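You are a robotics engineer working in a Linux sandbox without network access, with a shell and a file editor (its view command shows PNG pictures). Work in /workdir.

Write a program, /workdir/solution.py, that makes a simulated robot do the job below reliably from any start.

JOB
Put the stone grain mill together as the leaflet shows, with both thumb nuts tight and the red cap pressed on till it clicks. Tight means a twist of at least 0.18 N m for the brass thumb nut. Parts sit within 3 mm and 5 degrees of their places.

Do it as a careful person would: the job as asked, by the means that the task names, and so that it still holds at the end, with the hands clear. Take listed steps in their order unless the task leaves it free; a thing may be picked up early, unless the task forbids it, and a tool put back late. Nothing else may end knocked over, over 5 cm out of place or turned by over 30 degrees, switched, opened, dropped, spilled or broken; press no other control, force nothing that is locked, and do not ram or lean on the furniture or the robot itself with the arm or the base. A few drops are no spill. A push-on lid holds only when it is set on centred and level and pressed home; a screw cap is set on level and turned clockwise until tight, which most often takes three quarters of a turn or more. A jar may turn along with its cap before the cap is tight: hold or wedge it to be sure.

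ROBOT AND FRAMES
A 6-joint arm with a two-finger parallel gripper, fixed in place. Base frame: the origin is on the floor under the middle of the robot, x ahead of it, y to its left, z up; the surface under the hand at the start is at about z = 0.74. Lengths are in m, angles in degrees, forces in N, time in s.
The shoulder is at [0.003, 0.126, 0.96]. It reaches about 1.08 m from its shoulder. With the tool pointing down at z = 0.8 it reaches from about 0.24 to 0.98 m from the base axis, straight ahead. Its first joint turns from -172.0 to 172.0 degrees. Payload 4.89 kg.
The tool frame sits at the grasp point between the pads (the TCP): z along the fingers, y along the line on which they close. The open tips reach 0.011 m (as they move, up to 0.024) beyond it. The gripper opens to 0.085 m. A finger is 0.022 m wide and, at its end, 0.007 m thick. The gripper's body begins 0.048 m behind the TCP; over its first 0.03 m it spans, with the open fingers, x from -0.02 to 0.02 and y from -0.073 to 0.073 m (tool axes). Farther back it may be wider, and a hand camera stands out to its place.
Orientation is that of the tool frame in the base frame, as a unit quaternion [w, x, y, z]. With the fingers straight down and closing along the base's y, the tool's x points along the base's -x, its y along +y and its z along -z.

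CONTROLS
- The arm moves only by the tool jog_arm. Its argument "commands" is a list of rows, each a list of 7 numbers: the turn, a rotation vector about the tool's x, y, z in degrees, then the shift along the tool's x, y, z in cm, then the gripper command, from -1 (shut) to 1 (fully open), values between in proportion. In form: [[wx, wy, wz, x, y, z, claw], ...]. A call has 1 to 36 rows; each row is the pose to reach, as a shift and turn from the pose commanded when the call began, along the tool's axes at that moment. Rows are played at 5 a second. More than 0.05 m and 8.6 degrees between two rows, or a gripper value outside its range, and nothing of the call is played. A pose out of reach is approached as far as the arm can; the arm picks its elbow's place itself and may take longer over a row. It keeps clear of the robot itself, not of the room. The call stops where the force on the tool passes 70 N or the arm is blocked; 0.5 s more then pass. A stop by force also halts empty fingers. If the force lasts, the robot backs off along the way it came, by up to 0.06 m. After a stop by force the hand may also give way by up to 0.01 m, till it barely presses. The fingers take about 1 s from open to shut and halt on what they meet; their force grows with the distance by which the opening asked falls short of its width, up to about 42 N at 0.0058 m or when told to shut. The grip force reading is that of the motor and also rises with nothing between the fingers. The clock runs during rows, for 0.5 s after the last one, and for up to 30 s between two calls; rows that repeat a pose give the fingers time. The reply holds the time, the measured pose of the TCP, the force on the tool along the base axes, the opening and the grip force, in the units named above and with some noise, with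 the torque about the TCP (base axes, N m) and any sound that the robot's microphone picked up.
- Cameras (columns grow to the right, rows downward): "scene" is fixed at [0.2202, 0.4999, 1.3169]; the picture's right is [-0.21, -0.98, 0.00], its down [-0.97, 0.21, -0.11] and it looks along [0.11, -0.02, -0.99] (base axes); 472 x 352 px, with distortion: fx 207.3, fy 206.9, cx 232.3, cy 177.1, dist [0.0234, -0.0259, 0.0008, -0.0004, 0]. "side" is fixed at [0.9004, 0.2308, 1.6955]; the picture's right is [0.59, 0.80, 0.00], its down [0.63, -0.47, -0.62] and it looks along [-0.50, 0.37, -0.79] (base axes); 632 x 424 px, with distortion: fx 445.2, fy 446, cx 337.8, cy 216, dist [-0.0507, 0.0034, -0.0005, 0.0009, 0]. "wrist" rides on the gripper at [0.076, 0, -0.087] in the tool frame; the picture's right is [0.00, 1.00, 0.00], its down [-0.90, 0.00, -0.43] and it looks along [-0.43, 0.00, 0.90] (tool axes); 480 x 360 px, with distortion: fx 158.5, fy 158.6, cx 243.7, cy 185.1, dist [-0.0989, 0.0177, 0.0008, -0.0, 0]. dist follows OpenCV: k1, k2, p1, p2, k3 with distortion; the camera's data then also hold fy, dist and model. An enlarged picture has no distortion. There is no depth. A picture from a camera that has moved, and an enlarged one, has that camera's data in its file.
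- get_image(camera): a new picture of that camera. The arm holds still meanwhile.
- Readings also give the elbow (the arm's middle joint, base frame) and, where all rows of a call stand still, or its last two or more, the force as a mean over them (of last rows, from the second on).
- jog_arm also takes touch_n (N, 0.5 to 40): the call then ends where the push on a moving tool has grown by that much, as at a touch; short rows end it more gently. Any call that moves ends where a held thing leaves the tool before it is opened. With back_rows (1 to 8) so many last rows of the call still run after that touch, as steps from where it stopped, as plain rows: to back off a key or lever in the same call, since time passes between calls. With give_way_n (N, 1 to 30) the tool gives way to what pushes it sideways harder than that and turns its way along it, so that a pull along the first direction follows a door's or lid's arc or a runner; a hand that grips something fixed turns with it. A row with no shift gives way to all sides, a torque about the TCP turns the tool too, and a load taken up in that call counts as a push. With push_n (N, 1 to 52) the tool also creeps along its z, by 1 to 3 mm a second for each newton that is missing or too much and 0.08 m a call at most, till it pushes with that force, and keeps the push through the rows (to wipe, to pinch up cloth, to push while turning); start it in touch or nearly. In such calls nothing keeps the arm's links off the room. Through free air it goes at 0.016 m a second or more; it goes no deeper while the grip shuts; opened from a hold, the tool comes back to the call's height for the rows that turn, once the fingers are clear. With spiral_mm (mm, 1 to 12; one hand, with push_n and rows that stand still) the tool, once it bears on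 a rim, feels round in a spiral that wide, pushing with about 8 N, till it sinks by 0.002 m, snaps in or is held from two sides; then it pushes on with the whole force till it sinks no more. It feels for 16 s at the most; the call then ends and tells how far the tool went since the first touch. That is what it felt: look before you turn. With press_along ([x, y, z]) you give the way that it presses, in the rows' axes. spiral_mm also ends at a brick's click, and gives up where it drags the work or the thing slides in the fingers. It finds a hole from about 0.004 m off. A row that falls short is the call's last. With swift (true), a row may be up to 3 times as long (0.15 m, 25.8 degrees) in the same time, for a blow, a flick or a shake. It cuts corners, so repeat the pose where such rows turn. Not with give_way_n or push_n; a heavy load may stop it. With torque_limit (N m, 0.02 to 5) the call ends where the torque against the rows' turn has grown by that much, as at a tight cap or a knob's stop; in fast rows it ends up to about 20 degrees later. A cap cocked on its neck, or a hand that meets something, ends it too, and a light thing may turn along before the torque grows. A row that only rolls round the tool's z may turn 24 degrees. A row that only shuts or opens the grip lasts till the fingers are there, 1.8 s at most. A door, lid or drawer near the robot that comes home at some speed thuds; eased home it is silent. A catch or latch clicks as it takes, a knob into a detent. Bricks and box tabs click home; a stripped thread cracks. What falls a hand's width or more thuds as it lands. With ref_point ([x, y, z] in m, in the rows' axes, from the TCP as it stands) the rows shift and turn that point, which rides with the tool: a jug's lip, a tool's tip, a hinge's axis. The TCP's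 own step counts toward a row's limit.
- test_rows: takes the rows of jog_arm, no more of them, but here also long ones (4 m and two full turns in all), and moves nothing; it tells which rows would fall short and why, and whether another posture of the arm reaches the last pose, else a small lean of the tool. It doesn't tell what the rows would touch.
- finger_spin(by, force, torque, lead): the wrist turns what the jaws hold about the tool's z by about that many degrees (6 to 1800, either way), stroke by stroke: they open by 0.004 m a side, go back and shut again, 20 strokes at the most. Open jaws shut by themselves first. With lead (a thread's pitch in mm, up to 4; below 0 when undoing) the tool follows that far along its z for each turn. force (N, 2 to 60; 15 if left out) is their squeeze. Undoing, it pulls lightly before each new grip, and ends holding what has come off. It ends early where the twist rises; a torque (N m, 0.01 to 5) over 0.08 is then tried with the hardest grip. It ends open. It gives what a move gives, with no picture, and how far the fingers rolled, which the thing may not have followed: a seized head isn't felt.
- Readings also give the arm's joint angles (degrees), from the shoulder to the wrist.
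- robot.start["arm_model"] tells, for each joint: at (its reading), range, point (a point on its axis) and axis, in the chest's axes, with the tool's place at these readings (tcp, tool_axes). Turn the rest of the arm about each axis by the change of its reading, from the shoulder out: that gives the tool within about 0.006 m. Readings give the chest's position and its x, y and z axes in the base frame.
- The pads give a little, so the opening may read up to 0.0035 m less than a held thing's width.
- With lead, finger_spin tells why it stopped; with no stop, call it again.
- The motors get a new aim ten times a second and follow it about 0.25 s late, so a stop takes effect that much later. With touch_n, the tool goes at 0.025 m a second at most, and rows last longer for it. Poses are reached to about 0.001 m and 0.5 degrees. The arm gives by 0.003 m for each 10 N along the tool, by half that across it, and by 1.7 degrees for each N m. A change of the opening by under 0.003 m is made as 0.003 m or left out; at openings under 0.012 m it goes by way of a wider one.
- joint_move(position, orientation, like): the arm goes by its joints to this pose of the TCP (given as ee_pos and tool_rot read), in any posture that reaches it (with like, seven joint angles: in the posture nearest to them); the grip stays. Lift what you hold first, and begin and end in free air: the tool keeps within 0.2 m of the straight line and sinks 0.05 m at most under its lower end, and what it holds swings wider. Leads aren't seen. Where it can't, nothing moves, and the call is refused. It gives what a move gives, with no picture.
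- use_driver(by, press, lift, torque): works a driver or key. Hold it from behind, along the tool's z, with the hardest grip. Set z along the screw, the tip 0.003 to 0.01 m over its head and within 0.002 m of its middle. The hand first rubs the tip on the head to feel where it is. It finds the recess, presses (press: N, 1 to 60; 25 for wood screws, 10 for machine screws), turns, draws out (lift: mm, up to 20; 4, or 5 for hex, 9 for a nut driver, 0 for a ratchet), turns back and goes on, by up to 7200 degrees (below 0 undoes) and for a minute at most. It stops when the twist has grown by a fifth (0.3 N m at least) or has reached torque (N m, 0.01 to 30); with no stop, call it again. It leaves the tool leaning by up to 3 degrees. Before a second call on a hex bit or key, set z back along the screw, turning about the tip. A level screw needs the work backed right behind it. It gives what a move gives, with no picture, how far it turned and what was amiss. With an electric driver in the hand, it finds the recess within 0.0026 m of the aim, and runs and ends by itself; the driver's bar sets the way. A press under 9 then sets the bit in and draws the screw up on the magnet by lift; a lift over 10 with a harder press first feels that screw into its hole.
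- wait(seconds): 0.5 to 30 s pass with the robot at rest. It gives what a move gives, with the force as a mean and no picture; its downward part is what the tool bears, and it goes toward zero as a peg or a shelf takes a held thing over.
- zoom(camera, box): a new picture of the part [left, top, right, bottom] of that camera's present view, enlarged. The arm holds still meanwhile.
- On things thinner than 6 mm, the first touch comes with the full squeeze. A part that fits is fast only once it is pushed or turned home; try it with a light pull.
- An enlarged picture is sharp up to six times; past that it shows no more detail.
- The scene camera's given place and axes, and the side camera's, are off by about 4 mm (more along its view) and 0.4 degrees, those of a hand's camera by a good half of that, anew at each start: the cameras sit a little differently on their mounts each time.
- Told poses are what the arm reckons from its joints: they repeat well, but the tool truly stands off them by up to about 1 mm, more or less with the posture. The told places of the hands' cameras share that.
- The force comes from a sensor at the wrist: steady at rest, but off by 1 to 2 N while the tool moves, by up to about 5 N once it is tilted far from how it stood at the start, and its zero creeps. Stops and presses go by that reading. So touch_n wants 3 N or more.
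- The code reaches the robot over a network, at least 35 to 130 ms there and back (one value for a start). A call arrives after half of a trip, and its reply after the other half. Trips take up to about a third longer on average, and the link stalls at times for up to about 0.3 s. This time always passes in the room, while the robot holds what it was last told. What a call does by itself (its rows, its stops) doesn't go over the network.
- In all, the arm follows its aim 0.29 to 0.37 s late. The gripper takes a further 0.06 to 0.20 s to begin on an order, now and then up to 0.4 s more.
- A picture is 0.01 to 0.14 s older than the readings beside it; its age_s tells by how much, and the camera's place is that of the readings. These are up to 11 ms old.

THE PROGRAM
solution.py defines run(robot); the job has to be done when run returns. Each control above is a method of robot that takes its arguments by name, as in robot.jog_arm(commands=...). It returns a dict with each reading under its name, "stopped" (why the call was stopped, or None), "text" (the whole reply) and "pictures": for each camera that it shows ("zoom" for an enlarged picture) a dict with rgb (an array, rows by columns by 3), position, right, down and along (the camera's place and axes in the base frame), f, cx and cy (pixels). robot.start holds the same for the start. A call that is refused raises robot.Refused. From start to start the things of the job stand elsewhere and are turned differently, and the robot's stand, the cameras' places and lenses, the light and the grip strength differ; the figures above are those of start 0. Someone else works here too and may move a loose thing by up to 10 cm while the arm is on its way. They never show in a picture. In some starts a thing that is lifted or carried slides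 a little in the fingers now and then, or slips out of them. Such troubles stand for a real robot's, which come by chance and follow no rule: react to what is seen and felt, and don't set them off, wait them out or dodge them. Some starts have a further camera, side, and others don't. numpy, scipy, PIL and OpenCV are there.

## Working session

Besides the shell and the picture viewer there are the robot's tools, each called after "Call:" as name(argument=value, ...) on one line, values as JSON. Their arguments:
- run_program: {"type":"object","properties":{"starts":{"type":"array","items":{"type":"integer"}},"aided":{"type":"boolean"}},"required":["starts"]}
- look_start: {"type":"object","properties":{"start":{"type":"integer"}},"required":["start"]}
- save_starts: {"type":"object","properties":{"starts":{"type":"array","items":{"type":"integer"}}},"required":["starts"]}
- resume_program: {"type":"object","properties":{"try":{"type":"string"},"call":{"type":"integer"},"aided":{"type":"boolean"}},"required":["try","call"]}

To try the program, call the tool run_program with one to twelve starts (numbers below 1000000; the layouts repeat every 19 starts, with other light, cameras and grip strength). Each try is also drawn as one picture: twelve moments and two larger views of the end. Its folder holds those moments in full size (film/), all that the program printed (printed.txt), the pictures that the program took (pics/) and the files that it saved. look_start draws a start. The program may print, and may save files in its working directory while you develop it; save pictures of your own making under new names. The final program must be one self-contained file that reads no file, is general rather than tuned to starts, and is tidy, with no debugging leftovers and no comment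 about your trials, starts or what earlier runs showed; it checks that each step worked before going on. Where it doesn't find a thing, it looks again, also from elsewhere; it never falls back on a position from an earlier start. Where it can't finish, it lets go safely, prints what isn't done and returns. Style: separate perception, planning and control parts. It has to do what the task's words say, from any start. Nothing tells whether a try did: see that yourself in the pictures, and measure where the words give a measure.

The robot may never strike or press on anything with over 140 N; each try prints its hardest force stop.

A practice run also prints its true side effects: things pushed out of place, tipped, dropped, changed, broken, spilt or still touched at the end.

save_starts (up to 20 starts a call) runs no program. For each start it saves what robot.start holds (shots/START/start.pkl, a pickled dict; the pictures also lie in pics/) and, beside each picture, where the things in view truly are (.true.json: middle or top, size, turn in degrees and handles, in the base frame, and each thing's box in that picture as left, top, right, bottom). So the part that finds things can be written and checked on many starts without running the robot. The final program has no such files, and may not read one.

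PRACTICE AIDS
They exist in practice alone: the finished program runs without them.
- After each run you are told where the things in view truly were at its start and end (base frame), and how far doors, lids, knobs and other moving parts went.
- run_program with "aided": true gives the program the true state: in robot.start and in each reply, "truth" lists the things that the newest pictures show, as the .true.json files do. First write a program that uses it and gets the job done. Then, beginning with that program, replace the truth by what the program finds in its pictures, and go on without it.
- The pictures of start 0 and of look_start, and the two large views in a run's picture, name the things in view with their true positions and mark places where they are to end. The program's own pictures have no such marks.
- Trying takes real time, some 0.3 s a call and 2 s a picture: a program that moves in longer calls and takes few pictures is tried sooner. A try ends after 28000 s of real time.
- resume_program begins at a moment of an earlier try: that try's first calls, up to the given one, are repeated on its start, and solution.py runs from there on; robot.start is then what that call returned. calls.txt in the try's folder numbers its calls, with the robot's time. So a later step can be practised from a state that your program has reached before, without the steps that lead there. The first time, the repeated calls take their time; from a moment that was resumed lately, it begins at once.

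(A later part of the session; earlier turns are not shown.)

```bash
cd /workdir; cat src/0_head.py src/h_arm.py src/i_worker.py
```

```text
"""Puts the stone grain mill together, step by step as its leaflet shows."""
from collections import namedtuple
from functools import cached_property, lru_cache

import cv2
import numpy as np
from numpy.linalg import inv, norm
from scipy.ndimage import gaussian_filter1d
from scipy.spatial.transform import Rotation



# ======================================================================================
# Control: the arm and its camera
# ======================================================================================

class Setback(Exception):
    """Something didn't work, though it may on another try."""


class Dropped(Setback):
    """The held part has left the fingers."""


class Arm:
    """Follows poses. It keeps the latest readings, the pose last commanded and the opening last asked."""

    # The smallest shift and turn that the arm makes along and about the tool's axes.
    NOTCH, TURN_NOTCH = 0.78 * MM, 0.45 * DEGREE

    def __init__(self, robot):
        self.robot, self.reading = robot, robot.start
        self.aim, self.opening, self.loaded, self.clicked = self.pose, OPEN, False, False
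        self.lens = robot.start["pictures"]["wrist"]
        self.mount = inv(self.pose) @ camera_pose(self.lens)

    @property
    def pose(self):
        pose = shift(*self.reading["ee_pos"])
        pose[:3, :3] = Rotation.from_quat(np.roll(self.reading["tool_rot"], -1)).as_matrix()
        return pose

    @property
    def width(self):
        return self.reading["grip_width"]

    @property
    def force(self):
        return np.array(self.reading.get("mean force", self.reading["ft_force"]))

    def _call(self, control, **arguments):
        try:
            return getattr(self.robot, control)(**arguments)
        except self.robot.Refused as refusal:
            raise Setback(f"the robot refused a call: {refusal}") from refusal

    def _row(self, pose):
        step = step_between(self.aim, pose)
        return [*(step[3:] / DEGREE).tolist(), *(step[:3] * 100).tolist(), float(2 * self.opening / OPEN - 1)]

    def follow(self, poses, rest=2, **guard):
        """Move through the poses and rest there for some rows; False if the move was stopped on the way."""
        for first in range(0, len(poses), 36 - rest):
            rows = poses[first:first + 36 - rest]
            rows += rows[-1:] * (rest if first + len(rows) == len(poses) else 0)
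            self.reading = self._call("jog_arm", commands=[self._row(pose) for pose in rows], **guard)
            self.clicked |= any(sound in self.reading["text"] for sound in ("click", "snap"))
            stop = self.reading["stopped"] or ""
            arrived = not stop and norm((self.pose - rows[-1])[:3, 3]) < 0.02
            self.aim = rows[-1] if arrived else self.pose
            if self.loaded and ("left the tool" in stop or self.width < 1.5 * MM):
                raise Dropped("the part has slipped out of the fingers")
            if not arrived:
                return False
        return True

    def glide(self, goal, gap=0.03, **options):
        return self.follow(straight(self.aim, goal, gap), **options)

    def slide(self, offset, gap=15 * MM, **options):
        return self.glide(shift(*offset) @ self.aim, gap, **options)

    def trim(self, goal, point):
        """From very near the goal, bring a point that rides with the tool as close to its place as the arm can."""
        for may_turn in (True, False, False):
            turning = np.round(step_between(self.pose, goal)[3:] / self.TURN_NOTCH) * self.TURN_NOTCH * may_turn
            miss = carry(inv(self.pose) @ goal, point) - carry(nudge([0, 0, 0, *turning]), point)
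            step = np.r_[np.round(miss / self.NOTCH) * self.NOTCH, turning]
            if not step.any():
                break
            self.follow([self.aim @ nudge(step)])
        self.aim = self.pose

    def set_opening(self, opening):
        if opening != self.opening:
            self.opening, self.loaded = opening, False
            self.follow([self.aim], rest=4)

    def spin(self, **turning):
        """Turn what is between the fingers, stroke by stroke; why that ended early, if it did."""
        self.reading = self._call("finger_spin", **turning)
        self.aim, self.opening = self.pose, min(self.width, OPEN)
        return self.reading["stopped"]

    def picture(self, point, radius):
        """An enlarged picture from the hand's camera that takes in a ball around the point."""
        x, y, depth = carry(inv(self.pose @ self.mount), point)
        half = max(radius / max(depth, 0.03), 0.19) * np.array([4 / 3, 1])
        corners = np.array([x, y]) / max(depth, 0.03) + [-half, half]
        squares = np.minimum(np.sum(corners ** 2, axis=1, keepdims=True), 4)
        corners *= 1 + self.lens["dist"][0] * squares + self.lens["dist"][1] * squares ** 2
        low, high = corners * self.lens["f"] + [self.lens["cx"], self.lens["cy"]]
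        size = np.array(self.lens["rgb"].shape[1::-1])
        span = np.minimum(high - low, size)
        low = np.clip(low, 0, size - span)
        box = np.r_[low, low + span].astype(int).tolist()
        picture = self._call("zoom", camera="wrist", box=box)["pictures"]["zoom"]
        # The camera's place is reckoned from the TCP's, so that the two agree in every posture.
        return {**picture, "position": self.pose[:3, 3] - camera_pose(picture)[:3, :3] @ inv(self.mount)[:3, 3]}


# ======================================================================================
# Control: looking, picking up and setting down
# ======================================================================================

class Worker:
    """The arm at work in the scene."""

    ATTEMPTS = 8
    # Where, in notches of the arm across the way in, a part is tried if it doesn't go in at once.
    PROBES = sorted((probe for probe in grid(range(-2, 3), range(-2, 3)) if 0 < norm(probe) < 2.5), key=norm)

    def __init__(self, robot):
        self.arm, self.scene, self.kinematics = Arm(robot), Scene(), Kinematics(robot.start)
        self.planner = Planner(self.kinematics, self.scene, self.arm)
        self.router = Router(self.kinematics, self.scene, self.arm)
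        self.held = self.hold = self.grip = None
        self.setback, self.setbacks_in_hand = None, 0

    def persist(self, action, *arguments):
        """Carry out an action, and begin it anew after each setback."""
        for _ in range(self.ATTEMPTS):
            try:
                if self.setback:
                    self.regroup()
                return action(*arguments)
            except Setback as setback:
                self.setback = setback
        raise self.setback

    def regroup(self):
        """After a setback, note what has become of the held part and draw back into free air."""
        setback, self.setback = self.setback, None
        self.setbacks_in_hand += 1
        if self.held and (self.held is self.scene.stand or isinstance(setback, Dropped)):
            self.let_go().lose()
        self.rise()

    def travel(self, goal):
        route = self.router.route(goal)
        if route is None:
            raise Setback("there is no clear way for the arm")
        flight, descent = route
        self.arm.aim = self.arm.pose
        if not (self.arm.follow(flight) and self.arm.follow(descent, touch_n=10)):
            raise Setback(f"the arm was stopped on its way: {self.arm.reading['stopped']}")

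    def rise(self, height=0.0):
        """Lift a held part clear of the mill, or the empty hand a little and on to that height above the board."""
        arm = self.arm
        arm.aim = arm.pose
        if self.held:
            for offset in self.planner.way_clear(self.held):
                if offset.any() and not arm.slide(self.router.within_reach(offset), touch_n=8):
                    raise Setback(f"the {self.abandon().model.name} doesn't come free")
        else:
            arm.slide(self.router.within_reach(max(height - self.router.headroom(arm.pose), self.planner.HOVER) * UP))

    def look(self, point, radius, at_held=False):
        blockers = [(hand_body(self.arm.width), self.arm.pose)]
        blockers += solids_of([self.held]) if self.held and not at_held else []
        return View(self.arm.picture(point, radius), self.scene.camera, blockers)

    def look_from_above(self, spots, height, radius):
        """Views of (target, way of looking, way that is down in the picture) spots, as far as they can be had."""
        views = []
        for target, way, down in spots:
            pose = self.router.viewpoint(target, height, way, down)
            if pose is not None and self.router.route(pose):
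                self.travel(pose)
                views.append(self.look(target, radius))
        if not views:
            raise Setback("no place is found to look from")
        return views

    def look_around(self, target, yaws, height, radius):
        outwards = unit((target - self.kinematics.root) * [1, 1, 0])
        downs = [carry(turn("z", yaw), outwards) for yaw in yaws]
        return self.look_from_above([(target, unit(-UP - 0.35 * np.cos(2.8 * index + 1) * down), down)
                                     for index, down in enumerate(downs)], height, radius)

    def sweep_board(self, offset=0.0):
        board = self.scene.board.pose
        rows = [([-0.3, -0.1, 0.1, 0.3], -0.05, 0.4, 0.21), ([0.27, 0, -0.27], 0.13, 0.45, 0.28)]
        return [view for places, y, height, radius in rows for view in self.look_from_above(
            [(carry(board, np.array([x + offset, y - offset, 0])), -UP, board[:3, 1]) for x in places], height, radius)]

    def look_closely(self, tool, thing, focus, radius, frame):
        """Views from near a tool pose of a thing round a focus; each takes in the frame, a (point, radius) ball."""
        views = []
        for pose in self.router.outlooks(tool, thing, focus, radius):
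            self.travel(pose)
            views.append(self.look(*frame))
        if not views:
            raise Setback(f"no place is found from which to look at the {thing.model.name}")
        return views

    def survey(self):
        """Find the board, calibrate the camera on the stand, and find everything else."""
        scene, base, wide = self.scene, self.kinematics.root * [1, 1, 0], []
        outwards = unit((self.arm.pose[:3, 3] - base) * [1, 1, 0])
        scene.board.missing = scene.stand.missing = True
        self.rise(0.34)
        for yaws in ((35, 0, -35), (-70, -15, 15, 70), (105, 0, -105)):
            if scene.board.missing:
                ways = [carry(turn("z", yaw), outwards) for yaw in yaws]
                spots = [(base + 0.62 * way + scene.ground * UP, -UP, way) for way in ways]
                wide += self.look_from_above(spots, 0.55, 1)
                scene.find_board(wide, base)
        if scene.board.missing:
            raise Setback("the board with the parts isn't found")
        views = self.sweep_board()
        scene.refit_board(views, 5)
        scene.search(views, [scene.stand])
        if not scene.stand.missing:
            scene.calibrate(self.look_around(scene.stand.middle - 0.02 * UP, (-130, -65, 0, 65, 130), 0.3, 0.115))
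        if scene.stand.missing:
            raise Setback("the stand isn't found")
        scene.refit_board(views, 0)
        scene.find_leaflet(views + wide)
        scene.search(views, [scene.holder])
        scene.search(views, scene.missing)

    def find_missing(self):
        """Look for whatever is missing: near its last place, then all over the board, then once more from elsewhere."""
        scene = self.scene
        if scene.stand.missing:
            self.rise(0.28)
        for thing in scene.missing:
            if thing.missing and thing.local is not None:
                last = thing.middle * [1, 1, 0] + scene.ground * UP
                scene.search(self.look_around(last, (-60, 0, 60), 0.42, 0.22), scene.missing, last)
        for offset in (0.04, -0.04):
            if scene.missing:
                scene.search(self.sweep_board(offset), scene.missing)
            for thing in scene.missing:
                thing.tumbled = thing in scene.parts
        if scene.stand.missing:
            raise Setback("the stand isn't found")

    def check_surroundings(self, point):
        if not self.scene.review(self.look(point, 1), point):
            raise Setback("things aren't where they were")

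    def plan_transfer(self, thing, seat):
        transfer = self.planner.transfer(thing, seat)
        if transfer is None or transfer.blockers:
            raise Setback(f"there is no room to take the {thing.model.name}")
        return transfer

    def grasp(self, thing, seat):
        """Take hold of a thing so that it can go to the seat, after a close look at it and at what stands round it."""
        arm, hover, radius = self.arm, shift(z=self.planner.HOVER), thing.model.body.radius + 15 * MM
        arm.set_opening(OPEN)
        _, hold, pose, tool, *_ = self.plan_transfer(thing, seat)
        views = self.look_closely(hover @ tool, thing, carry(pose, hold.at[:3, 3]), 2 * radius, (thing.middle, radius))
        if not self.scene.confirm(thing, views):
            raise Setback(f"the {thing.model.name} isn't where it was")
        _, hold, pose, tool, *_ = self.plan_transfer(thing, seat)
        arm.set_opening(hold.wide)
        self.travel(hover @ tool)
        arm.trim(hover @ tool, 0 * UP)
        self.check_surroundings(thing.middle)
        arm.glide(tool, touch_n=3)
        if norm((arm.pose - tool)[:3, 3]) > 2.5 * MM:
            raise Setback(f"the fingers met something on their way to the {thing.model.name}")
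        arm.set_opening(0)
        if not max(hold.width - 4.5 * MM, 1.5 * MM) < arm.width < hold.width + 3 * MM:
            arm.set_opening(hold.wide)
            thing.missing = True
            raise Setback(f"the fingers missed the {thing.model.name}")
        thing.put(hold.centred(pose, arm.pose), arm)
        self.held, self.hold, self.grip = thing, hold, Grip(thing, arm.pose, hold.width)
        arm.loaded, self.setbacks_in_hand = True, 0

    def pick(self, thing, seat):
        self.grasp(thing, seat)
        self.measure_held()
        self.rise()

    def measure_held(self):
        """See how the held part sits in the fingers; whether it has slid since the last look."""
        slid = self.grip.update([self.look(*ball, at_held=True) for ball in self.grip.sights], self.scene.hiding())
        if self.held.tumbled:
            raise Setback(f"the {self.held.model.name} isn't seen in the fingers")
        return slid

    def let_go(self, bearer=None):
        """Open the fingers; the thing that they held."""
        thing, self.held = self.held, None
        thing.put(thing.pose, bearer)
        thing.tumbled = thing.pose[2, 2] < 0.9
        self.arm.set_opening(self.hold.loose)
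        return thing

    def abandon(self):
        """Lower the held part till it bears, however it sits in the fingers, and let go; the thing that was held."""
        self.arm.slide(-(self.router.headroom(self.arm.pose) + 30 * MM) * UP, 4 * MM, touch_n=4)
        thing = self.let_go()
        thing.lose()
        return thing

    def tool_for(self, seat):
        tool = self.planner.delivery(self.held, self.hold, seat)
        if tool is None:
            raise Setback(f"the {self.held.model.name} can't be brought to its place")
        return tool

    def approach(self, seat):
        """Bring the held part over a seat, and see that all is as it was, there and in the fingers."""
        self.travel(shift(*seat.way[-1]) @ self.tool_for(seat))
        self.check_surroundings(seat.poses[0][:3, 3])
        self.measure_held()

    def lower(self, seat):
        """Lower the held part into a seat till it bears, trying a little aside where it catches."""
        arm, part, tool, caught = self.arm, self.held, self.tool_for(seat), np.inf
        place, across = tool @ part.local, arm.NOTCH * np.array([np.cross(tool[:3, 1], UP), tool[:3, 1]])
        mouth = shift(*seat.way[-1] - (self.planner.STANDOFF - 5 * MM) * UP) @ tool
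        self.travel(mouth)
        arm.trim(mouth, part.local[:3, 3])
        while True:
            arm.slide(((place - arm.aim @ part.local)[2, 3] - 2.5 * MM) * UP, 2 * MM, touch_n=5)
            short = (part.pose - place)[2, 3]
            if 1.8 * MM < short < caught - 2 * MM:
                slid = self.measure_held()
                short = caught = (part.pose - place)[2, 3]
                above = shift(z=short + 2 * MM) @ place @ inv(part.local) if slid else shift(z=2 * MM) @ arm.pose
                probes = [np.zeros(2)] * slid + self.PROBES
            if short <= 1.8 * MM:
                return
            if not probes:
                raise Setback(f"the {part.model.name} doesn't go down to its place")
            lifted = shift(z=2 * MM) @ arm.aim
            arm.follow([lifted, lifted, *straight(lifted, shift(*probes.pop(0) @ across) @ above, 5 * MM)])

    def set_down(self, seat):
        """Put the held part down in a waiting place: on the board, or in a hole of the holder."""
        holder = self.scene.holder
        if not holder.missing and holder not in seat.avoid:
            before, hole = holder.pose, seat.poses[0][:3, 3] + 16 * MM * UP
            above = shift(*seat.way[-1]) @ self.tool_for(seat)
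            if not self.scene.confirm(holder, self.look_closely(above, holder, hole, 35 * MM, (hole, 60 * MM))):
                raise Setback("the holder isn't where it was")
            seat = seat._replace(poses=[holder.pose @ inv(before) @ pose for pose in seat.poses])
        self.approach(seat)
        self.lower(seat)
        self.let_go()
        self.rise()

    def put_away(self):
        """Set the held part down in a waiting place or, if that can't be done, on any free spot."""
        if not self.held.tumbled and self.setbacks_in_hand < 4:
            for seat in self.planner.parkings(self.held):
                if self.planner.delivery(self.held, self.hold, seat) is not None:
                    return self.set_down(seat)
        tool = self.router.over_spot(self.held, self.planner.free_spots(self.held))
        if tool is not None and self.router.route(tool):
            self.travel(tool)
        self.abandon()
        return self.rise()
```

```bash
cd /workdir; cat src/g_planner.py
```

```text
# ======================================================================================
# Planning: the leaflet's steps, and how to hold each part and get it to its place
# ======================================================================================

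class Step(namedtuple("Step", "model x y z entry guide drop", defaults=(STAND, 0))):
    """One step of the leaflet, in mm in the stand's frame: the part and its place, the height at which it first
    meets the mill, the part that guides it there, and how far above its place it has to be let go."""

    @property
    def place(self):
        return shift(self.x * MM, self.y * MM, self.z * MM)

    @property
    def focus(self):
        """The middle of what has to be seen to line the part up."""
        heights = {DRAWER: 40, BUSH: PLATE, BED: PLATE, SPINDLE: 73, CASING: PLATE, HOPPER: 119, BRIDGE: POST_TOP}
        return np.array([self.x, -70 if self.model is DRAWER else 0, heights.get(self.model, self.entry - 10)]) * MM

    @property
    def radius(self):
        return {DRAWER: 60, BUSH: 40, BED: 60, CASING: 70, HOPPER: 65, BRIDGE: 85}.get(self.model, 25) * MM

    @property
    def way_out(self):
        return np.array([0.0, -1.0, 0.0]) if self.model is DRAWER else UP

    def way_left(self, local):
        """How far a part, at a pose in the stand's frame, still has to go along its way in."""
        return (local - self.place)[:3, 3] @ self.way_out

    def takes(self, local):
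        """Whether a part is in its place, or so far along its way in that it can be pushed or screwed home."""
        miss = min((step_between(self.place, pose) for pose in self.model.turned(local, 2)),
                   key=lambda step: norm(step[3:]))
        most = {DRAWER: 80, NUT: 12, CAP: 7}.get(self.model, 0) * MM
        left = np.clip(miss[:3] @ self.way_out, 0, most)
        # A part that isn't home yet may hang a little; one on the spindle is turned as the spindle is.
        play = 1 + 2 * (left > 5 * MM)
        turned = norm(miss[3:5] if self.guide is SPINDLE else miss[3:])
        return norm(miss[:3] - left * self.way_out) < 3 * MM * play and turned < 5 * DEGREE * play


SPINDLE_TOP = 222
STEPS = (
    Step(DRAWER, 0, -25, 8, PLATE),
    Step(BUSH, 0, 0, 48, PLATE),
    Step(BED, 0, 0, 62, 74),
    Step(SPINDLE, 0, 0, 54, 82, BUSH),
    Step(RING, 0, 0, 74, SPINDLE_TOP, SPINDLE, 9.5),
    Step(RUNNER, 0, 0, 83, SPINDLE_TOP, SPINDLE),
    Step(CASING, 0, 0, 62, SPINDLE_TOP),
    Step(HOPPER, 0, 0, 114, SPINDLE_TOP, CASING),
    *[Step(SLEEVE, x, 0, 122, POST_TOP) for x in POSTS],
    Step(BRIDGE, 0, 0, 172, SPINDLE_TOP),
    *[Step(NUT, x, 0, 184, POST_TOP, STAND, 7.5) for x in POSTS],
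    Step(CRANK, 0, 0, 184, SPINDLE_TOP, SPINDLE),
    Step(CAP, 0, 0, 213.5, SPINDLE_TOP, SPINDLE, 2),
)
# How far from home the flour catcher is let go, and how far out its front is level with the stand's.
DRAWER_LET_GO, DRAWER_MOUTH = 37 * MM, 88.2 * MM
DRAWER_CORNER = np.array([34, 43.2, 0]) * MM


def drawer_entry(home):
    """Poses that bring the flour catcher's front into its narrow opening: one lower corner goes in first,
    is laid on the floor and then against the wall, and the rest is swung in after it."""
    stages = ((-2.5, -6, 2.5, 4.5, 4), (-2.5, 3, 2.5, 4.5, 4), (-2.5, 3, -0.8, 4.5, 4), (-2.5, 4.2, -0.8, 0, 4),
              (1.8, 4.2, -0.5, 0, 4), (1.8, 4.2, -0.5, 0, 0), (0, 10, 0.8, 0, 0), (0, 7, 0.8, 0, 0))
    return [home @ shift(x * MM, y * MM - DRAWER_MOUTH, z * MM) @
            about(DRAWER_CORNER, turn("z", yaw) @ turn("x", pitch)) for x, y, z, pitch, yaw in stages]


class Hold:
    """Where the pads take a part, in mm in its frame: from above and closing along y, but turned by yaw and roll.

    Their corners may reach `depth` below the centre and, for a part that lies on its side, `aside` beside it.
    """

    def __init__(self, x, y, z, width, depth, yaw=0, roll=0, aside=None, cost=0.0):
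        self.at = shift(x * MM, y * MM, z * MM) @ turn("z", yaw) @ turn("x", roll)
        self.width, self.depth, self.aside = width * MM, depth * MM, aside and aside * MM
        self.cost = cost + 0.3 * bool(aside)
        self.wide = min(self.width + 13 * MM, OPEN)
        self.loose = min(self.width + 9 * MM, OPEN)

    @property
    def leans(self):
        if self.aside:
            return 35, -35, 45, -45, 55, -55, 70, -70, 85, -85
        return 0, 8, -8, 16, -16, 25, -25, 32, -38, 40, 48

    def grips(self, lean):
        """The two tool poses, in the part's frame, that take it with a lean about the line of closing."""
        sin, cos = abs(np.sin(lean * DEGREE)), np.cos(lean * DEGREE)
        across = np.linspace(-1, 1, 45) * PAD_HALF_WIDTH
        inset = (self.depth - sin * (PAD_HALF_WIDTH - across)) / cos
        if self.aside:
            inset = np.minimum(inset, (self.aside - cos * (PAD_HALF_WIDTH + across)) / sin)
        best = np.argmax(np.minimum(inset, PAD_HALF_WIDTH - np.abs(across)) - 0.01 * np.abs(across))
        anchor = shift(np.sign(lean) * across[best], 0, inset[best] - tip_reach(self.width))
        return [self.at @ turn("z", yaw) @ turn("y", 180 + lean) @ anchor for yaw in (0, 180)]

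    def centred(self, pose, tool):
        """The pose that a part takes as the fingers close on it."""
        return shift(*-carry(inv(tool) @ pose, self.at[:3, 3])[1] * tool[:3, 1]) @ pose


def small_holds(z, width, depth, aside, depth_reversed):
    """Holds across a small round part: for when it stands, lies on its side, or stands on its head."""
    return [Hold(0, 0, z + 0.5, width, depth), Hold(0, 0, z, width, depth, aside=aside),
            Hold(0, 0, z, width, depth_reversed, roll=180, aside=aside)]


HOLDS = {
    STAND: [Hold(x, 0, 108, 17.8, 12, yaw) for x in POSTS for yaw in (0, 90)],
    DRAWER: [Hold(0, -31, 24, 67.4, 14, yaw=90)],
    BUSH: small_holds(20, 28, 5, 12, 4.5),
    BED: [Hold(0, 0, 12, 59.6, 6.5), *[Hold(0, 0, 12, 71.6, 6.5, yaw, cost=0.1) for yaw in (90, 55, 125)]],
    SPINDLE: [Hold(0, 0, 145, 9.8, 14),
              *[Hold(0, 0, z, 9.8, 14, aside=4, cost=abs(z - 110) / 100) for z in (110, 145, 75, 45)]],
    RING: [Hold(0, 0, 6.2, 24.8, 4.8), Hold(0, 0, 5.5, 24.8, 4, aside=11)],
    RUNNER: [Hold(0, 0, 26, 28.8, 6.5, yaw) for yaw in (0, 45, 90, 135)],
    CASING: [Hold(0, 44.75, 50, 10, 8), Hold(0, 44.75, 50, 10, 8, aside=30)],
    HOPPER: [Hold(0, 49, 47, 3, 6), Hold(0, 49, 47, 3, 6, aside=30)],
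    SLEEVE: [Hold(0, 0, 41, 17.8, 9), Hold(0, 0, 38, 17.8, 10, aside=7.4)],
    BRIDGE: [Hold(0, 0, 7, 28, 5)],
    NUT: small_holds(9.5, 27.6, 5, 12, 4),
    CRANK: [Hold(24, 0, 24, 15.8, 5), Hold(89, 0, 50, 25.2, 14, yaw=90, aside=11),
            *[Hold(x, 0, 24, 6, depth, roll=roll, cost=cost)
              for x, depth, cost in ((55, 8, 0.1), (35, 8, 0.05), (55, 2, 0.7)) for roll in (90, -90)]],
    CAP: small_holds(7.5, 23.8, 5, 10, 5),
}


@lru_cache(maxsize=None)
def grips_for(model):
    """(cost, hold, tool pose in the part's frame) for all the ways to take a part, the handiest first."""
    options = []
    for hold in HOLDS[model]:
        sides = (0,) if model.period < 360 and not hold.at[:2, 3].any() else (0, 0.3 * (model is DRAWER))
        options += [(hold.cost + side + max(lean / 100, -lean / 50), hold, grip)
                    for lean in hold.leans for side, grip in zip(sides, hold.grips(lean))
                    if model.body.distance(carry(grip, hand_probes(hold.loose)[0])).min() >= 0]
    return sorted(options, key=lambda option: option[0])


# The poses in which a part may be let go, the shifts from there that lead back out into free air,
# the things that the part has to keep off on that way, and the holds that mustn't be used.
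Seat = namedtuple("Seat", "poses way avoid barred", defaults=((),))
# A tool pose, its cost, and the loose parts that stand in its way.
Reach = namedtuple("Reach", "cost tool blockers")
# How a part gets to a seat: its pose as the hold sees it, and the tool poses in which it is taken and let go.
Transfer = namedtuple("Transfer", "cost hold pose take give blockers")
OUT_OF_REACH = Reach(np.inf, None, [])


def upwards(height):
    return [z * UP for z in spaced(0, height, 25 * MM)]


class Planner:
    """Chooses grips and places that the arm can reach and that keep clear of the scene."""

    # How high the hand waits over a part that it is to take, and a part over the mouth of its seat.
    HOVER, STANDOFF = 50 * MM, 18 * MM

    def __init__(self, kinematics, scene, arm):
        self.kinematics, self.scene, self.arm = kinematics, scene, arm

    def seat(self, step):
        """The seat for a step; if its guide isn't the stand, right on the axis of the guide's top."""
        place, guide = self.scene.stand.pose @ step.place, self.scene.fitted(step.guide)
        if guide.model is not STAND:
            top = carry(guide.pose, guide.model.height * UP)
            place = shift(*top[:2], place[2, 3]) @ turn("z", heading(place))
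        if guide.model is SPINDLE:
            place = place @ turn("z", (heading(guide.pose) - heading(place) + 45) % 90 - 45)
        avoid = self.scene.standing(self.scene.board, *self.scene.mill)
        if step.model is DRAWER:
            way = np.array([[0, 0, 0], [0, -25, 0], [7, -48, -6], [-3, -58, 0], [4, -58, -4], [0, -58, 50]]) * MM
            return Seat([place @ shift(0, -DRAWER_LET_GO, 0.8 * MM)], list(way @ place[:3, :3].T), avoid)
        rise = (step.entry - step.z - step.drop) * MM + self.STANDOFF
        return Seat(step.model.turned(place @ shift(z=step.drop * MM)), upwards(rise), avoid)

    def _best(self, tools, way, checks):
        """The best of some tool poses. Each check names points on the tool, their margins and things to keep off."""
        tools = np.array([tool for tool in tools if abs(tool[2, 1]) < 0.25 and tool[2, 2] < -0.5])
        if not len(tools):
            return OUT_OF_REACH
        poses = np.array([shift(*offset) @ tools for offset in way]).swapaxes(0, 1)
        joints = self.kinematics.solve(poses.reshape(-1, 4, 4)).reshape(len(tools), len(way), 6)
        costs = self.kinematics.strain(joints.reshape(-1, 6)).reshape(len(tools), -1).max(axis=1)
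        costs += 0.1 * angle_between(tools[:, :3, 0], self.arm.pose[:3, 0]).clip(0, 45) / 45
        costs += 2 * np.abs(tools[:, 2, 1])
        best = OUT_OF_REACH
        for index in np.argsort(costs + 1e-4 * np.abs(joints[:, 0, 5])):
            cost, blockers = costs[index], []
            if not cost < best.cost - 0.01:
                break
            links = self.kinematics.chain(joints[index])[1], LINK_RADIUS, self.scene.standing()
            for points, margins, things in [*checks, links]:
                if cost < best.cost - 0.01:
                    points = points if points.ndim == 3 else carry(poses[index], points)
                    gaps = gaps_to(things, points, margins).min(axis=0)
                    blockers += [thing for thing, gap in zip(things, gaps) if gap < 0 and thing not in blockers]
                    cost += 0.3 * np.sum((1 - gaps / AMPLE).clip(0, 1.2) ** 2) + 2 * np.sum(gaps < 0)
                if any(thing.bearer or thing not in self.scene.parts for thing in blockers):
                    cost = np.inf
            if cost < best.cost - 0.01:
                best = Reach(cost, tools[index], blockers)
        return best

    def taking(self, thing, hold, grip):
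        others = self.scene.standing(thing)
        return self._best([pose @ grip for pose in thing.model.turned(thing.pose)], upwards(self.HOVER),
                          [(*hand_probes(hold.width), others), (*hand_probes(hold.wide), others)])

    def giving(self, thing, hold, grip, seat):
        others = self.scene.standing(thing)
        part = carry(inv(grip), thing.model.body.skin(6 * MM)), 2 * MM, [t for t in seat.avoid if t is not thing]
        return self._best([pose @ grip for pose in seat.poses], seat.way,
                          [(*hand_probes(hold.width), others), (*hand_probes(hold.loose), others), part])

    def delivery(self, held, hold, seat):
        """The tool pose that brings a held part, as it now sits, into a seat; None if there is none."""
        reach = self.giving(held, hold, inv(held.local), seat)
        return None if reach.blockers else reach.tool

    def transfer(self, thing, seat):
        """The best way to take a thing so that it can be put in the seat; None if there is none."""
        best, least = None, np.inf
        for penalty, hold, grip in grips_for(thing.model):
            if penalty < least and hold not in seat.barred:
                take = self.taking(thing, hold, grip)
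                give = self.giving(thing, hold, grip, seat) if penalty + take.cost < least else OUT_OF_REACH
                if penalty + take.cost + give.cost < least:
                    least = penalty + take.cost + give.cost
                    best = Transfer(least, hold, take.tool @ inv(grip), take.tool, give.tool,
                                    take.blockers + give.blockers)
        return best

    def pushing(self, step):
        """The tool pose in which the shut fingertips rest against the knob of the flour catcher when it is home."""
        knob = self.scene.stand.pose @ step.place @ shift(0, -62 * MM, 18.5 * MM)
        tools = [knob @ grip for grip in Hold(0, -11, 0, 0, 5, yaw=90).grips(0)]
        start = -(step.way_left(self.scene.drawer.local) + 6 * MM) * knob[:3, 1]
        others = self.scene.standing(self.scene.drawer)
        return self._best(tools, [0 * UP, start, start + self.HOVER * UP], [(*hand_probes(0), others)]).tool

    def over(self, pose, hold, part=None, room=25 * MM):
        """The upright tool pose in which the fingers take a hold on a round part; None if out of reach."""
        tools = [shift(*pose[:3, 3]) @ turn("z", yaw) @ hold.grips(0)[0] for yaw in range(0, 360, 10)]
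        return self._best(tools, upwards(room), [(*hand_probes(hold.wide), self.scene.standing(part))]).tool

    def stand_suits(self, pose):
        """Whether, with the stand in that pose, the flour catcher can be slid in and both nuts can be turned."""
        stand, here = self.scene.stand, self.scene.stand.pose
        stand.put(pose)
        nuts = [self.over(pose @ step.place, HOLDS[NUT][0], room=50 * MM) for step in STEPS if step.model is NUT]
        suits = all(tool is not None for tool in nuts) and any(
            self.giving(self.scene.drawer, hold, grip, self.seat(STEPS[0])).tool is not None
            for _, hold, grip in grips_for(DRAWER)[:6])
        stand.put(here)
        return suits

    def stand_goal(self):
        """The nearest pose that suits the stand well and that it can be slid to; None if there is none."""
        farthest = np.array([42 * MM, 42 * MM, 0, 0, 0, 21 * DEGREE])
        moves = [move for move in grid(*[np.linspace(-1, 1, 7)] * 3) if norm(move[:2]) < 1.01]
        for x, y, yaw in sorted(moves, key=norm):
            short, goal = (self.scene.stand.pose @ nudge(share * farthest * [x, y, 0, 0, 0, yaw]) for share in (0.7, 1))
            if self.stand_suits(short) and self.stand_suits(goal) and self.stand_seat(goal):
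                return goal
        return None

    def stand_seat(self, goal):
        """The seat for sliding the stand to a goal, if possible by the post that has farther to go, as the stand
        may turn between the fingers; None if it can't be slid there."""
        stand = self.scene.stand
        holds = sorted(HOLDS[STAND], key=lambda hold: norm(((goal - stand.pose) @ hold.at)[:3, 3]))
        for barred in (holds[:2], holds[2:]):
            seat = Seat([goal], [0 * UP], self.scene.standing(self.scene.board, stand), barred)
            transfer = self.transfer(stand, seat)
            if transfer and not transfer.blockers:
                return seat
        return None

    def _in_the_way(self, thing):
        """What a waiting part has to keep off."""
        things = self.scene.standing(self.scene.board, thing)
        if self.scene.drawer.bearer is not self.scene.stand and thing.model is not DRAWER:
            things.append(Thing(CORRIDOR))
            things[-1].put(self.scene.stand.pose)
        return things

    def free_spots(self, thing):
        """Places on the board where a part may wait: roomy, near it and easy to reach."""
        radius, avoid = thing.model.body.radius, self._in_the_way(thing)
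        inside = BOARD.body.high[:2] - 0.6 * radius - 10 * MM
        spots = carry(self.scene.board.pose, grid(*[spaced(-half, half, 0.02) for half in inside], [0]))
        room = np.min([body.distance(spots + 10 * MM * UP, 0.2, pose)
                       for body, pose in solids_of(other for other in avoid if other is not self.scene.table)], axis=0)
        merit = np.minimum(room - radius, 0.05) - 0.03 * norm(spots - thing.middle, axis=1)
        merit -= 0.15 * np.abs(norm((spots - self.kinematics.root)[:, :2], axis=1) - 0.58)
        for _ in range(8):
            spot = spots[np.argmax(merit)]
            merit[norm(spots - spot, axis=1) < 0.05] = -np.inf
            yield spot

    def parkings(self, thing):
        """Seats in which a part may wait: upright ones first, then those in which it lies on its side."""
        model, holder, avoid = thing.model, self.scene.holder, self._in_the_way(thing)
        yaws = [turn("z", yaw) for yaw in range(0, 360, 15)]
        top_heavy = model in (SPINDLE, CRANK)
        if top_heavy and not holder.missing:
            hole = holder.pose @ shift(56.2 * MM * (model is CRANK), 0, 4 * MM)
            # The crank tips over in its hole unless its arm lies along the holder.
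            poses = [hole @ yaw for yaw in yaws if model is SPINDLE or abs(yaw[0, 0]) > 0.8]
            yield Seat(poses, upwards(16 * MM + self.STANDOFF),
                       [other for other in avoid if other is not holder])
        upright = [] if top_heavy else [SAME]
        on_side = [pose for rest in model.rests if abs(rest[2, 2]) < 0.1 for pose in model.turned(rest, 90)]
        for rests in (upright, on_side):
            rests = [shift(*-carry(rest, model.body.middle) * [1, 1, 0]) @ rest for rest in rests]
            for spot in self.free_spots(thing) if rests else ():
                yield Seat([shift(*spot) @ yaw @ rest for yaw in yaws for rest in rests], upwards(25 * MM), avoid)

    def detour(self, thing, goal=None, depth=2):
        """A part and a waiting place for it: the first move that gets a thing out of the way or, if a goal is given,
        to where it can be taken on to that goal. None if there is none."""
        parkings, blockers = list(self.parkings(thing)), []
        for parking in parkings:
            there = self.transfer(thing, parking)
            blockers += there.blockers if there else []
            if not there or there.blockers:
                continue
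            if not goal:
                return thing, parking
            lies = parking.poses[0][2, 2] < 0.5
            goals = [goal, parkings[0]] if lies else [goal]
            singles = [parking._replace(poses=[pose]) for pose in parking.poses]
            for seat in singles if lies or thing.model.period else [parking]:
                there = self.transfer(thing, seat)
                if there and not there.blockers and self._leads_on(thing, seat.poses[0], goals):
                    return thing, seat
        return self.detour(blockers[0], None, depth - 1) if blockers and depth else None

    def _leads_on(self, thing, pose, goals):
        here, thing.local = thing.local, pose
        onward = [self.transfer(thing, goal) for goal in goals]
        thing.local = here
        return any(transfer and transfer.cost < 3 for transfer in onward)

    def way_clear(self, held):
        """The two shifts that get a held part off what it is in or over: out of the stand's opening, and up."""
        scene, skin, stand = self.scene, held.skin, self.scene.stand.pose
        x, y, z = components(inv(stand), skin) / MM
        inside = y[(np.abs(x) < 36) & (y < 19) & (z < 46)].max(initial=-np.inf) + 74
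        if held.model is DRAWER and inside > 0:
            return -inside * MM * stand[:3, 1], self.HOVER * UP
        points = np.vstack([thing.skin for thing in scene.mill])
        below = ((points > skin.min(axis=0)) & (points < skin.max(axis=0)))[:, :2].all(axis=1)
        top = points[below, 2].max(initial=scene.ground)
        return 0 * UP, max(top + self.STANDOFF - skin[:, 2].min(), self.HOVER) * UP


# ======================================================================================
# Planning: routes through free air, and places to look from
# ======================================================================================

class Router:
    """Finds ways and viewpoints for the hand with what it holds."""

    FLIGHT = 90 * MM

    def __init__(self, kinematics, scene, arm):
        self.kinematics, self.scene, self.arm = kinematics, scene, arm

    @property
    def load(self):
        return [part for part in self.scene.parts if part.bearer is self.arm]

    def probes(self):
        """Points on the hand and its load, in the tool frame, and the margin that each has to keep."""
        points, margins = hand_probes(round(self.arm.width / MM) * MM)
        for part in self.load:
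            skin = carry(part.local, part.model.body.skin(8 * MM))
            points, margins = np.vstack([points, skin]), np.r_[margins, np.full(len(skin), MM)]
        return points, margins

    def headroom(self, tool):
        """How high above the board the hand and its load are in a pose."""
        return carry(tool, self.probes()[0])[:, 2].min() - self.scene.ground

    def _gaps(self, poses):
        things, (points, margins) = self.scene.standing(), self.probes()
        links = self.kinematics.chain(self.kinematics.solve(poses))[1]
        return np.minimum(gaps_to(things, carry(poses, points), margins), gaps_to(things, links, LINK_RADIUS))

    def reachable(self, poses):
        return np.isfinite(self.kinematics.strain(self.kinematics.solve(poses)))

    def within_reach(self, offset):
        """As much of a shift from the tool's pose as the arm can make."""
        shares = np.linspace(1, 0, 11)
        reached = self.reachable([shift(*share * offset) @ self.arm.pose for share in shares])
        return offset * (shares[np.argmax(reached)] if reached.any() else 0.3)

    def _is_clear(self, rows, needed):
        return self.reachable(rows)[1:].all() and (self._gaps(np.array(rows)) > needed).all()

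    def _way_up(self, pose, level, needed):
        """Rows from a pose up to a level: straight up if that is clear and in reach, else slanted; or None."""
        rise, inwards = level - self.headroom(pose), unit((self.kinematics.root - pose[:3, 3]) * [1, 1, 0])
        if rise <= 0:
            return [pose]
        for aside in [0 * UP, *[carry(turn("z", yaw), 0.06 * inwards) for yaw in range(0, 360, 45)]]:
            tops = np.array([shift(*rise * UP + aside + pull * inwards) @ pose
                             for pull in sorted(spaced(-0.3, 0.3, 0.015), key=abs)])
            for top in tops[self.reachable(tops)][:1]:
                rows = [pose, *self.kinematics.sweep(pose, top)]
                if self._is_clear(rows, needed):
                    return rows
        return None

    def route(self, goal):
        """Rows that lead the tool clear of everything to above the goal, and rows that lead down to it; or None."""
        start = self.arm.pose
        ends = np.array([start, goal])
        if np.isnan(self.kinematics.solve(ends)).any():
            return None
        near = norm((start - goal)[:2, 3]) < 0.12 and angle_between(start[:3, 0], goal[:3, 0]) < 30
        levels = [-1, max(map(self.headroom, ends))] * bool(near) + list(self.FLIGHT + 0.04 * np.arange(8))
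        for clearance in (AMPLE, 4 * MM):
            needed = np.minimum(self._gaps(ends).min(axis=0), clearance) - 2 * MM
            for level in levels:
                up = self._way_up(start, level, needed)
                down = up and self._way_up(goal, level, needed)
                across = down and self.kinematics.sweep(up[-1], down[-1])
                if across and self._is_clear([up[-1], *across], needed):
                    return up[1:] + up[1:][-1:] + across, down[-2::-1]
        return None

    def over_spot(self, held, spots):
        """A tool pose in which a part hangs over one of some spots, however it sits in the fingers; or None."""
        tools = (shift(*spot + (held.model.body.radius + 30 * MM) * UP) @ turn("z", yaw) @ shift(*-held.middle) @
                 self.arm.pose for spot in spots for yaw in (0, 45, -45, 90, -90, 180))
        return next((tool for tool in tools if self.reachable([tool])[0] and self._is_clear([tool], 5 * MM)), None)

    def viewpoint(self, target, height, way, down):
        """A tool pose from whose camera the target lies along about that way, with `down` down in the picture."""
        outwards = unit((target - self.kinematics.root) * [1, 1, 0])
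        for pull in (0, 0.15, 0.3, 0.5, 0.75, 1.1):
            z = unit(way + pull * outwards)
            y = unit(np.cross(down, z))
            for roll in (0, 20, -20, 45, -45, 90, -90):
                pose = np.eye(4)
                pose[:3, :3] = np.c_[np.cross(y, z), y, z]
                pose = pose @ turn("z", roll) @ turn("y", 9)
                pose[:3, 3] = target + z * height / z[2] - pose[:3, :3] @ CAMERA_IN_HAND
                if self.reachable([pose])[0] and self._is_clear([pose], 5 * MM):
                    return pose
        return None

    def outlooks(self, tool, thing, focus, radius):
        """Up to two poses near a tool pose, turned like it and apart from each other, that show a thing's focus."""
        offsets = np.array([[reach * np.cos(angle), reach * np.sin(angle), rise] for rise in (0.005, 0.04, 0.09, 0.17)
                            for reach, count in ((0, 1), (0.025, 8), (0.055, 8), (0.095, 8), (0.15, 8))
                            for angle in np.linspace(0, 2 * np.pi, count, endpoint=False)])
        poses = np.array([shift(*offset) @ tool for offset in offsets])
        usable = self.reachable(poses)
        if usable.any():
            usable[usable] = self._gaps(poses[usable]).min(axis=1) > 3 * MM
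        points = carry(thing.pose, np.vstack([edge[0] for edge in thing.model.edges]))
        points = points[norm(points - focus, axis=1) < radius][::2]
        merit = np.full(len(poses), -np.inf)
        for index in np.flatnonzero(usable):
            eye, along = (poses[index] @ LENS)[:3, [3, 2]].T
            bodies = [(hand_body(self.arm.width), poses[index]), *self.scene.hiding(self.scene.holder),
                      *[(part.model.body, poses[index] @ part.local) for part in self.load]]
            hidden = np.any([body.hides(carry(inv(at), points), carry(inv(at), eye)) for body, at in bodies], axis=0)
            aside = angle_between(focus - eye, along)
            merit[index] = 1 - hidden.mean() - 1.5 * norm(offsets[index]) - max(aside - 36, 0) / 20
        best = np.argmax(merit)
        sight = unit(focus - carry(poses[best], CAMERA_IN_HAND))
        second = merit + 6 * np.minimum(norm(np.cross(offsets - offsets[best], sight), axis=1), 0.045)
        return [poses[index] for index in dict.fromkeys((np.argmax(second), best)) if usable[index]]
```

```bash
cd /workdir; cat dev/log.py; ls runs/027_start91; cat dev/tab.py | head -50
```

```text
# ---------------------------------------------------------------- dev logging
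import pickle, time, traceback, re
np.set_printoptions(precision=2, suppress=True, linewidth=200)
import builtins,sys
LOGF=open('log.txt','w')
def print(*a,**k):
    k.pop('file',None); builtins.print(*a,file=LOGF,flush=True,**k)
    if a and str(a[0]).startswith(('!!!','END','Not done','Traceback')): builtins.print(*a)
W=None; TRUTH={}; NPIC=[0]; OV=[]
TN={'beech mill stand':STAND,'bronze bush':BUSH,'flat-sided bed stone':BED,'steel spindle':SPINDLE,'white spacer ring':RING,'round runner stone':RUNNER,'beech casing':CASING,'copper hopper':HOPPER,'dark bridge bar':BRIDGE,'black crank':CRANK,'flour catcher':DRAWER,'black sleeve':SLEEVE,'brass thumb nut':NUT,'red spindle cap':CAP}
def fmt(P): return f"{P[:3,3]*1e3} yaw {heading(P):.1f} tilt {angle_between(P[:3,2],UP):.1f}"
def stepf(a,b): return step_between(a,b)*[1e3,1e3,1e3,57.3,57.3,57.3]
class Spy:
    def __init__(s,r): s.r=r; s.start=r.start; s.Refused=r.Refused; s.n=0
    def __getattr__(s,k):
        f=getattr(s.r,k)
        def g(**a):
            o=f(**a); s.n+=1
            if k=='zoom': NPIC[0]=s.n; TRUTH['last']=o.get('truth',[])
            extra={x:y for x,y in a.items() if x!='commands'}
            snd=re.findall(r'heard[^\n]*',o['text'])
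            if snd or k not in('zoom',) and (k!='jog_arm' or 'push_n' in a or o.get('stopped')):
                st=o.get('stopped'); st='touch' if st and 'as much as was asked' in st else st
                hp=(inv(W.scene.stand.pose)@shift(*o['ee_pos'])@shift(*W.arm.pose[:3,:3]@W.held.local[:3,3]))[:3,3]*1e3 if W.held and k!='zoom' else ''
                print(f"    #{s.n} {k[:6]} {list(extra.values())} {st} at{hp} F={np.array(o.get('mean force',o.get('ft_force')))} T={np.array(o.get('ft_torque'))} w={o.get('grip_width',0)*1e3:.1f} {snd or ''}")
                if k=='finger_spin': print('      tool z',(o['ee_pos'][2]-W.scene.ground)*1e3,[l for l in o['text'].split('\n') if 'roll' in l])
            if k=='jog_arm' and not o.get('stopped'):
                r=a['commands'][-1]; e=stepf(W.arm.aim@nudge(np.r_[np.array(r[3:6])/100,np.array(r[:3])*DEGREE]),shift(*o['ee_pos'])@nudge(np.r_[0,0,0,Rotation.from_quat(np.roll(o['tool_rot'],-1)).as_rotvec()]))
                if np.abs(e).max()>3 and 'push_n' not in a: print('  SHORT',s.n,len(a['commands']),e,o['text'].replace('\n',' | ')[:900])
            return o
        return g
_examine=examine
QUIET=[0];REV=[0]
def examine(model,pose,views,spreads,*a,**k):
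    f=_examine(model,pose,views,spreads,*a,**k)
    if QUIET[0]==1 and REV[0] and (f.shown>.4 and f.score<.6 or model is STAND): print(f"    review {model.name} e{f.edges:.2f} p{f.paint:.2f} s{f.shown:.2f}")
    if not QUIET[0]:
        print(f"    see {model.name} #{NPIC[0]} e{f.edges:.2f} p{f.paint:.2f} s{f.shown:.2f} d{stepf(pose@shift(*model.body.middle),f.pose@shift(*model.body.middle))}") if model not in Scene.LOOKALIKES or a[:1] else 0
        OV.append((NPIC[0],model.name,f.pose,pose,[v.n for v in views]))
    return f
_improve=improve
def improve(find,views,*a,**k):
    QUIET[0]+=1; f=_improve(find,views,*a,**k); QUIET[0]-=1
    if not QUIET[0] and f is not find:
        m=shift(*f.model.body.middle); print(f"    improved {f.model.name} e{f.edges:.2f} p{f.paint:.2f} s{f.shown:.2f} d{stepf(find.pose@m,f.pose@m)}"); OV.append((NPIC[0],f.model.name,f.pose,find.pose,[v.n for v in views]))
    return f
VIEWS={}
def wrap(cls,name,quiet=False,after=None,say=True):
    f=getattr(cls,name)
    def g(self,*a,**k):
        if say: print(f"{name} {[getattr(getattr(x,'model',None),'name','') for x in a if hasattr(x,'model')]} #{W.arm.robot.n} t={W.arm.reading['t']:.0f}")
        QUIET[0]+=quiet; REV[0]=name=='review'
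        try: r=f(self,*a,**k)
        finally: QUIET[0]-=quiet; REV[0]=0
        if after: after(self,r,*a)
        return r
    setattr(cls,name,g)
_rg=Worker.regroup
def rg(w): print('!!! SETBACK',w.setback,f'#{w.arm.robot.n}'); _rg(w)
Worker.regroup=rg
def a_look(w,v,*a):
    v.n=NPIC[0]; VIEWS[v.n]=(v.told,v.lens,cv2.imencode('.jpg',v.rgb.astype('u1'),[1,97])[1],w.arm.pose,w.arm.width)
def a_survey(w,r): print('  cam',stepf(SAME,w.scene.camera.correction),'stand',fmt(w.scene.stand.pose),'missing',[t.model.name for t in w.scene.missing])
def a_pick(w,r,t,s): print('  held',t.model.name,'hold',HOLDS[t.model].index(w.hold),'w %.1f'%(w.arm.width*1e3),'lean %.0f'%np.degrees(np.arcsin(w.arm.pose[2,0])),'F',w.arm.force)
def a_lower(w,r,st): print('  LOWER',w.held.model.name,'gap %.1f'%((w.held.pose-st.poses[0])[2,3]*1e3),'in stand',fmt(inv(w.scene.stand.pose)@w.held.pose),'F',w.arm.force)
def a_align(a,r,tool,p):
    if W.held: print('  trim err',(carry(a.pose,p)-carry(tool,p))*1e3,stepf(tool,a.pose)[3:])
def a_inspect(w,r,st):
    L=inv(w.scene.stand.pose)@r; m=min((stepf(st.place,p) for p in st.model.turned(L,2)),key=lambda s:norm(s[3:])); print('  INSPECT',st.model.name,m)
    T=TRUTH['last']; S=[t for t in T if 'stand' in t['name']]
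    for t in T if S else []:
        d=carry(inv(shift(*S[0]['centre'][:2],S[0]['foot_top_z'][0])@turn('z',S[0]['yaw'])),np.array(t['centre']))*1e3
        if TN.get(t['name']) is st.model and norm(np.array(t['centre'])-carry(r,st.model.body.middle))<.03: print('  TRUE',t['name'],d.round(1),'foot',round((t['foot_top_z'][0]-S[0]['foot_top_z'][0])*1e3),'yaw',t['yaw']-S[0]['yaw'],'tilt',t['tilt'],'| stand',S[0]['centre'],S[0]['yaw'])
def a_review(sc,r,*a):
    if not r: print('  review missing',[t.model.name for t in sc.missing])
_mh=Worker.measure_held
def mh(w):
    l=w.held.local; r=_mh(w); T=[t for t in TRUTH['last'] if TN.get(t['name']) is w.held.model and norm(t['centre']-w.held.middle)<.03]; P=w.grip.pinch
    print('    in hand','SLID'*r,'d',stepf(P,w.held.local@inv(l)@P),*[f"true-believed {(w.arm.pose@P)[:3,:3].T@(t['centre']-w.held.middle)*1e3} tilt {t['tilt']}/{angle_between(w.held.pose[:3,2],UP):.1f}" for t in T]); return r
Worker.measure_held=mh
wrap(Worker,'look',after=a_look,say=False); wrap(Worker,'survey',True,a_survey); _fm=Worker.find_missing
def fm(w):
    M=w.scene.missing
    if M:
        STATES[w.arm.robot.n]=snap(w); t0=time.process_time()
        print('find_missing',[t.model.name for t in M],f'#{w.arm.robot.n}'); QUIET[0]+=1; REV[0]=0
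        try: _fm(w)
        finally: QUIET[0]-=1
        for t in M:
            print('  ',t.model.name,'STILL MISSING' if t.missing else 'found '+fmt(shift(z=-w.scene.ground)@t.pose@shift(*t.model.body.middle)),'cpu %.0f'%(time.process_time()-t0),[(x['centre'],x['tilt']) for x in TRUTH['last'] if TN.get(x['name']) is t.model])
            if not t.missing: OV.append((NPIC[0],t.model.name,t.pose,t.pose,sorted(VIEWS)[-3:]))
Worker.find_missing=fm
wrap(Worker,'pick',after=a_pick); wrap(Worker,'set_down'); wrap(Worker,'put_away'); wrap(Worker,'abandon'); wrap(Assembler,'inspect',after=a_inspect); wrap(Assembler,'place'); wrap(Assembler,'spin_nut'); wrap(Assembler,'press_cap'); wrap(Assembler,'push_drawer'); wrap(Assembler,'shift_stand'); wrap(Scene,'review',True,a_review,False)
wrap(Worker,'lower',after=a_lower,say=False); wrap(Arm,'trim',after=a_align,say=False); wrap(Assembler,'do')
_init=Worker.__init__
def init(self,robot):
    global W
    W=self; _init(self,robot)
Worker.__init__=init
STATES={}
def snap(w):
    sc=w.scene; ths=(*sc.fixtures,sc.stand,sc.holder,*sc.parts)
    return dict(things=[(t.local,'stand' if t.bearer is sc.stand else 'arm' if t.bearer else None,t.missing,t.tumbled) for t in ths],reading={k:v for k,v in w.arm.reading.items() if k not in('pictures','truth')},aim=w.arm.aim,opening=w.arm.opening,
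        placed={STEPS.index(k):sc.parts.index(v) for k,v in w.placed.items()},fast=[STEPS.index(k) for k in w.fast],grip=(w.grip.pinch,w.grip.seen,w.grip.edges) if w.held else None,hold=HOLDS[w.held.model].index(w.hold) if w.held else None,cam=(sc.camera.correction,sc.camera.board_colour))
for nm in ('do','place','pick','inspect'):
    def mk(f):
        def g(self,*a,**k):
            STATES[self.arm.robot.n]=snap(self); return f(self,*a,**k)
        return g
    setattr(Assembler,nm,mk(getattr(Assembler,nm)))
_run=run
def run(robot):
    t0=time.time()
    try: _run(Spy(robot))
    except Exception: print(traceback.format_exc(limit=-3))
    print('END real %.0f s, cpu %.0f, sim %.0f s, calls %d'%(time.time()-t0,time.process_time(),W.arm.reading['t'],W.arm.robot.n))
    pickle.dump(dict(views=VIEWS,ov=OV,states={**STATES,'end':snap(W)},start=W.arm.robot.start,cam=(W.scene.camera.correction,W.scene.camera.board_colour)),open('dbg.pkl','wb'))
calls.txt
dbg.pkl
film
film.png
log.txt
pics
printed.txt
solution.py
import sys,re,glob,collections
T=collections.defaultdict(list)
for f in sorted(g for a in sys.argv[1:] for g in glob.glob(f'/workdir/runs/{a}*/log.txt')):
    L=open(f).read().split('\n');tb='';n=0;e=''
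    for l in L:
        if 'in hand' in l: tb=l.split('believed')[-1] if 'believed' in l else '';n=0
        if 'touch at[' in l:n+=1
        m=re.match(r'  LOWER (.*) gap (\S+)',l)
        if m: T[m[1]].append(f"{f.split('start')[1].split('/')[0]}: n{n} g{m[2]}"+re.sub(r' +',' ',tb))
for k,v in T.items(): print(k,' | '.join(v))
```

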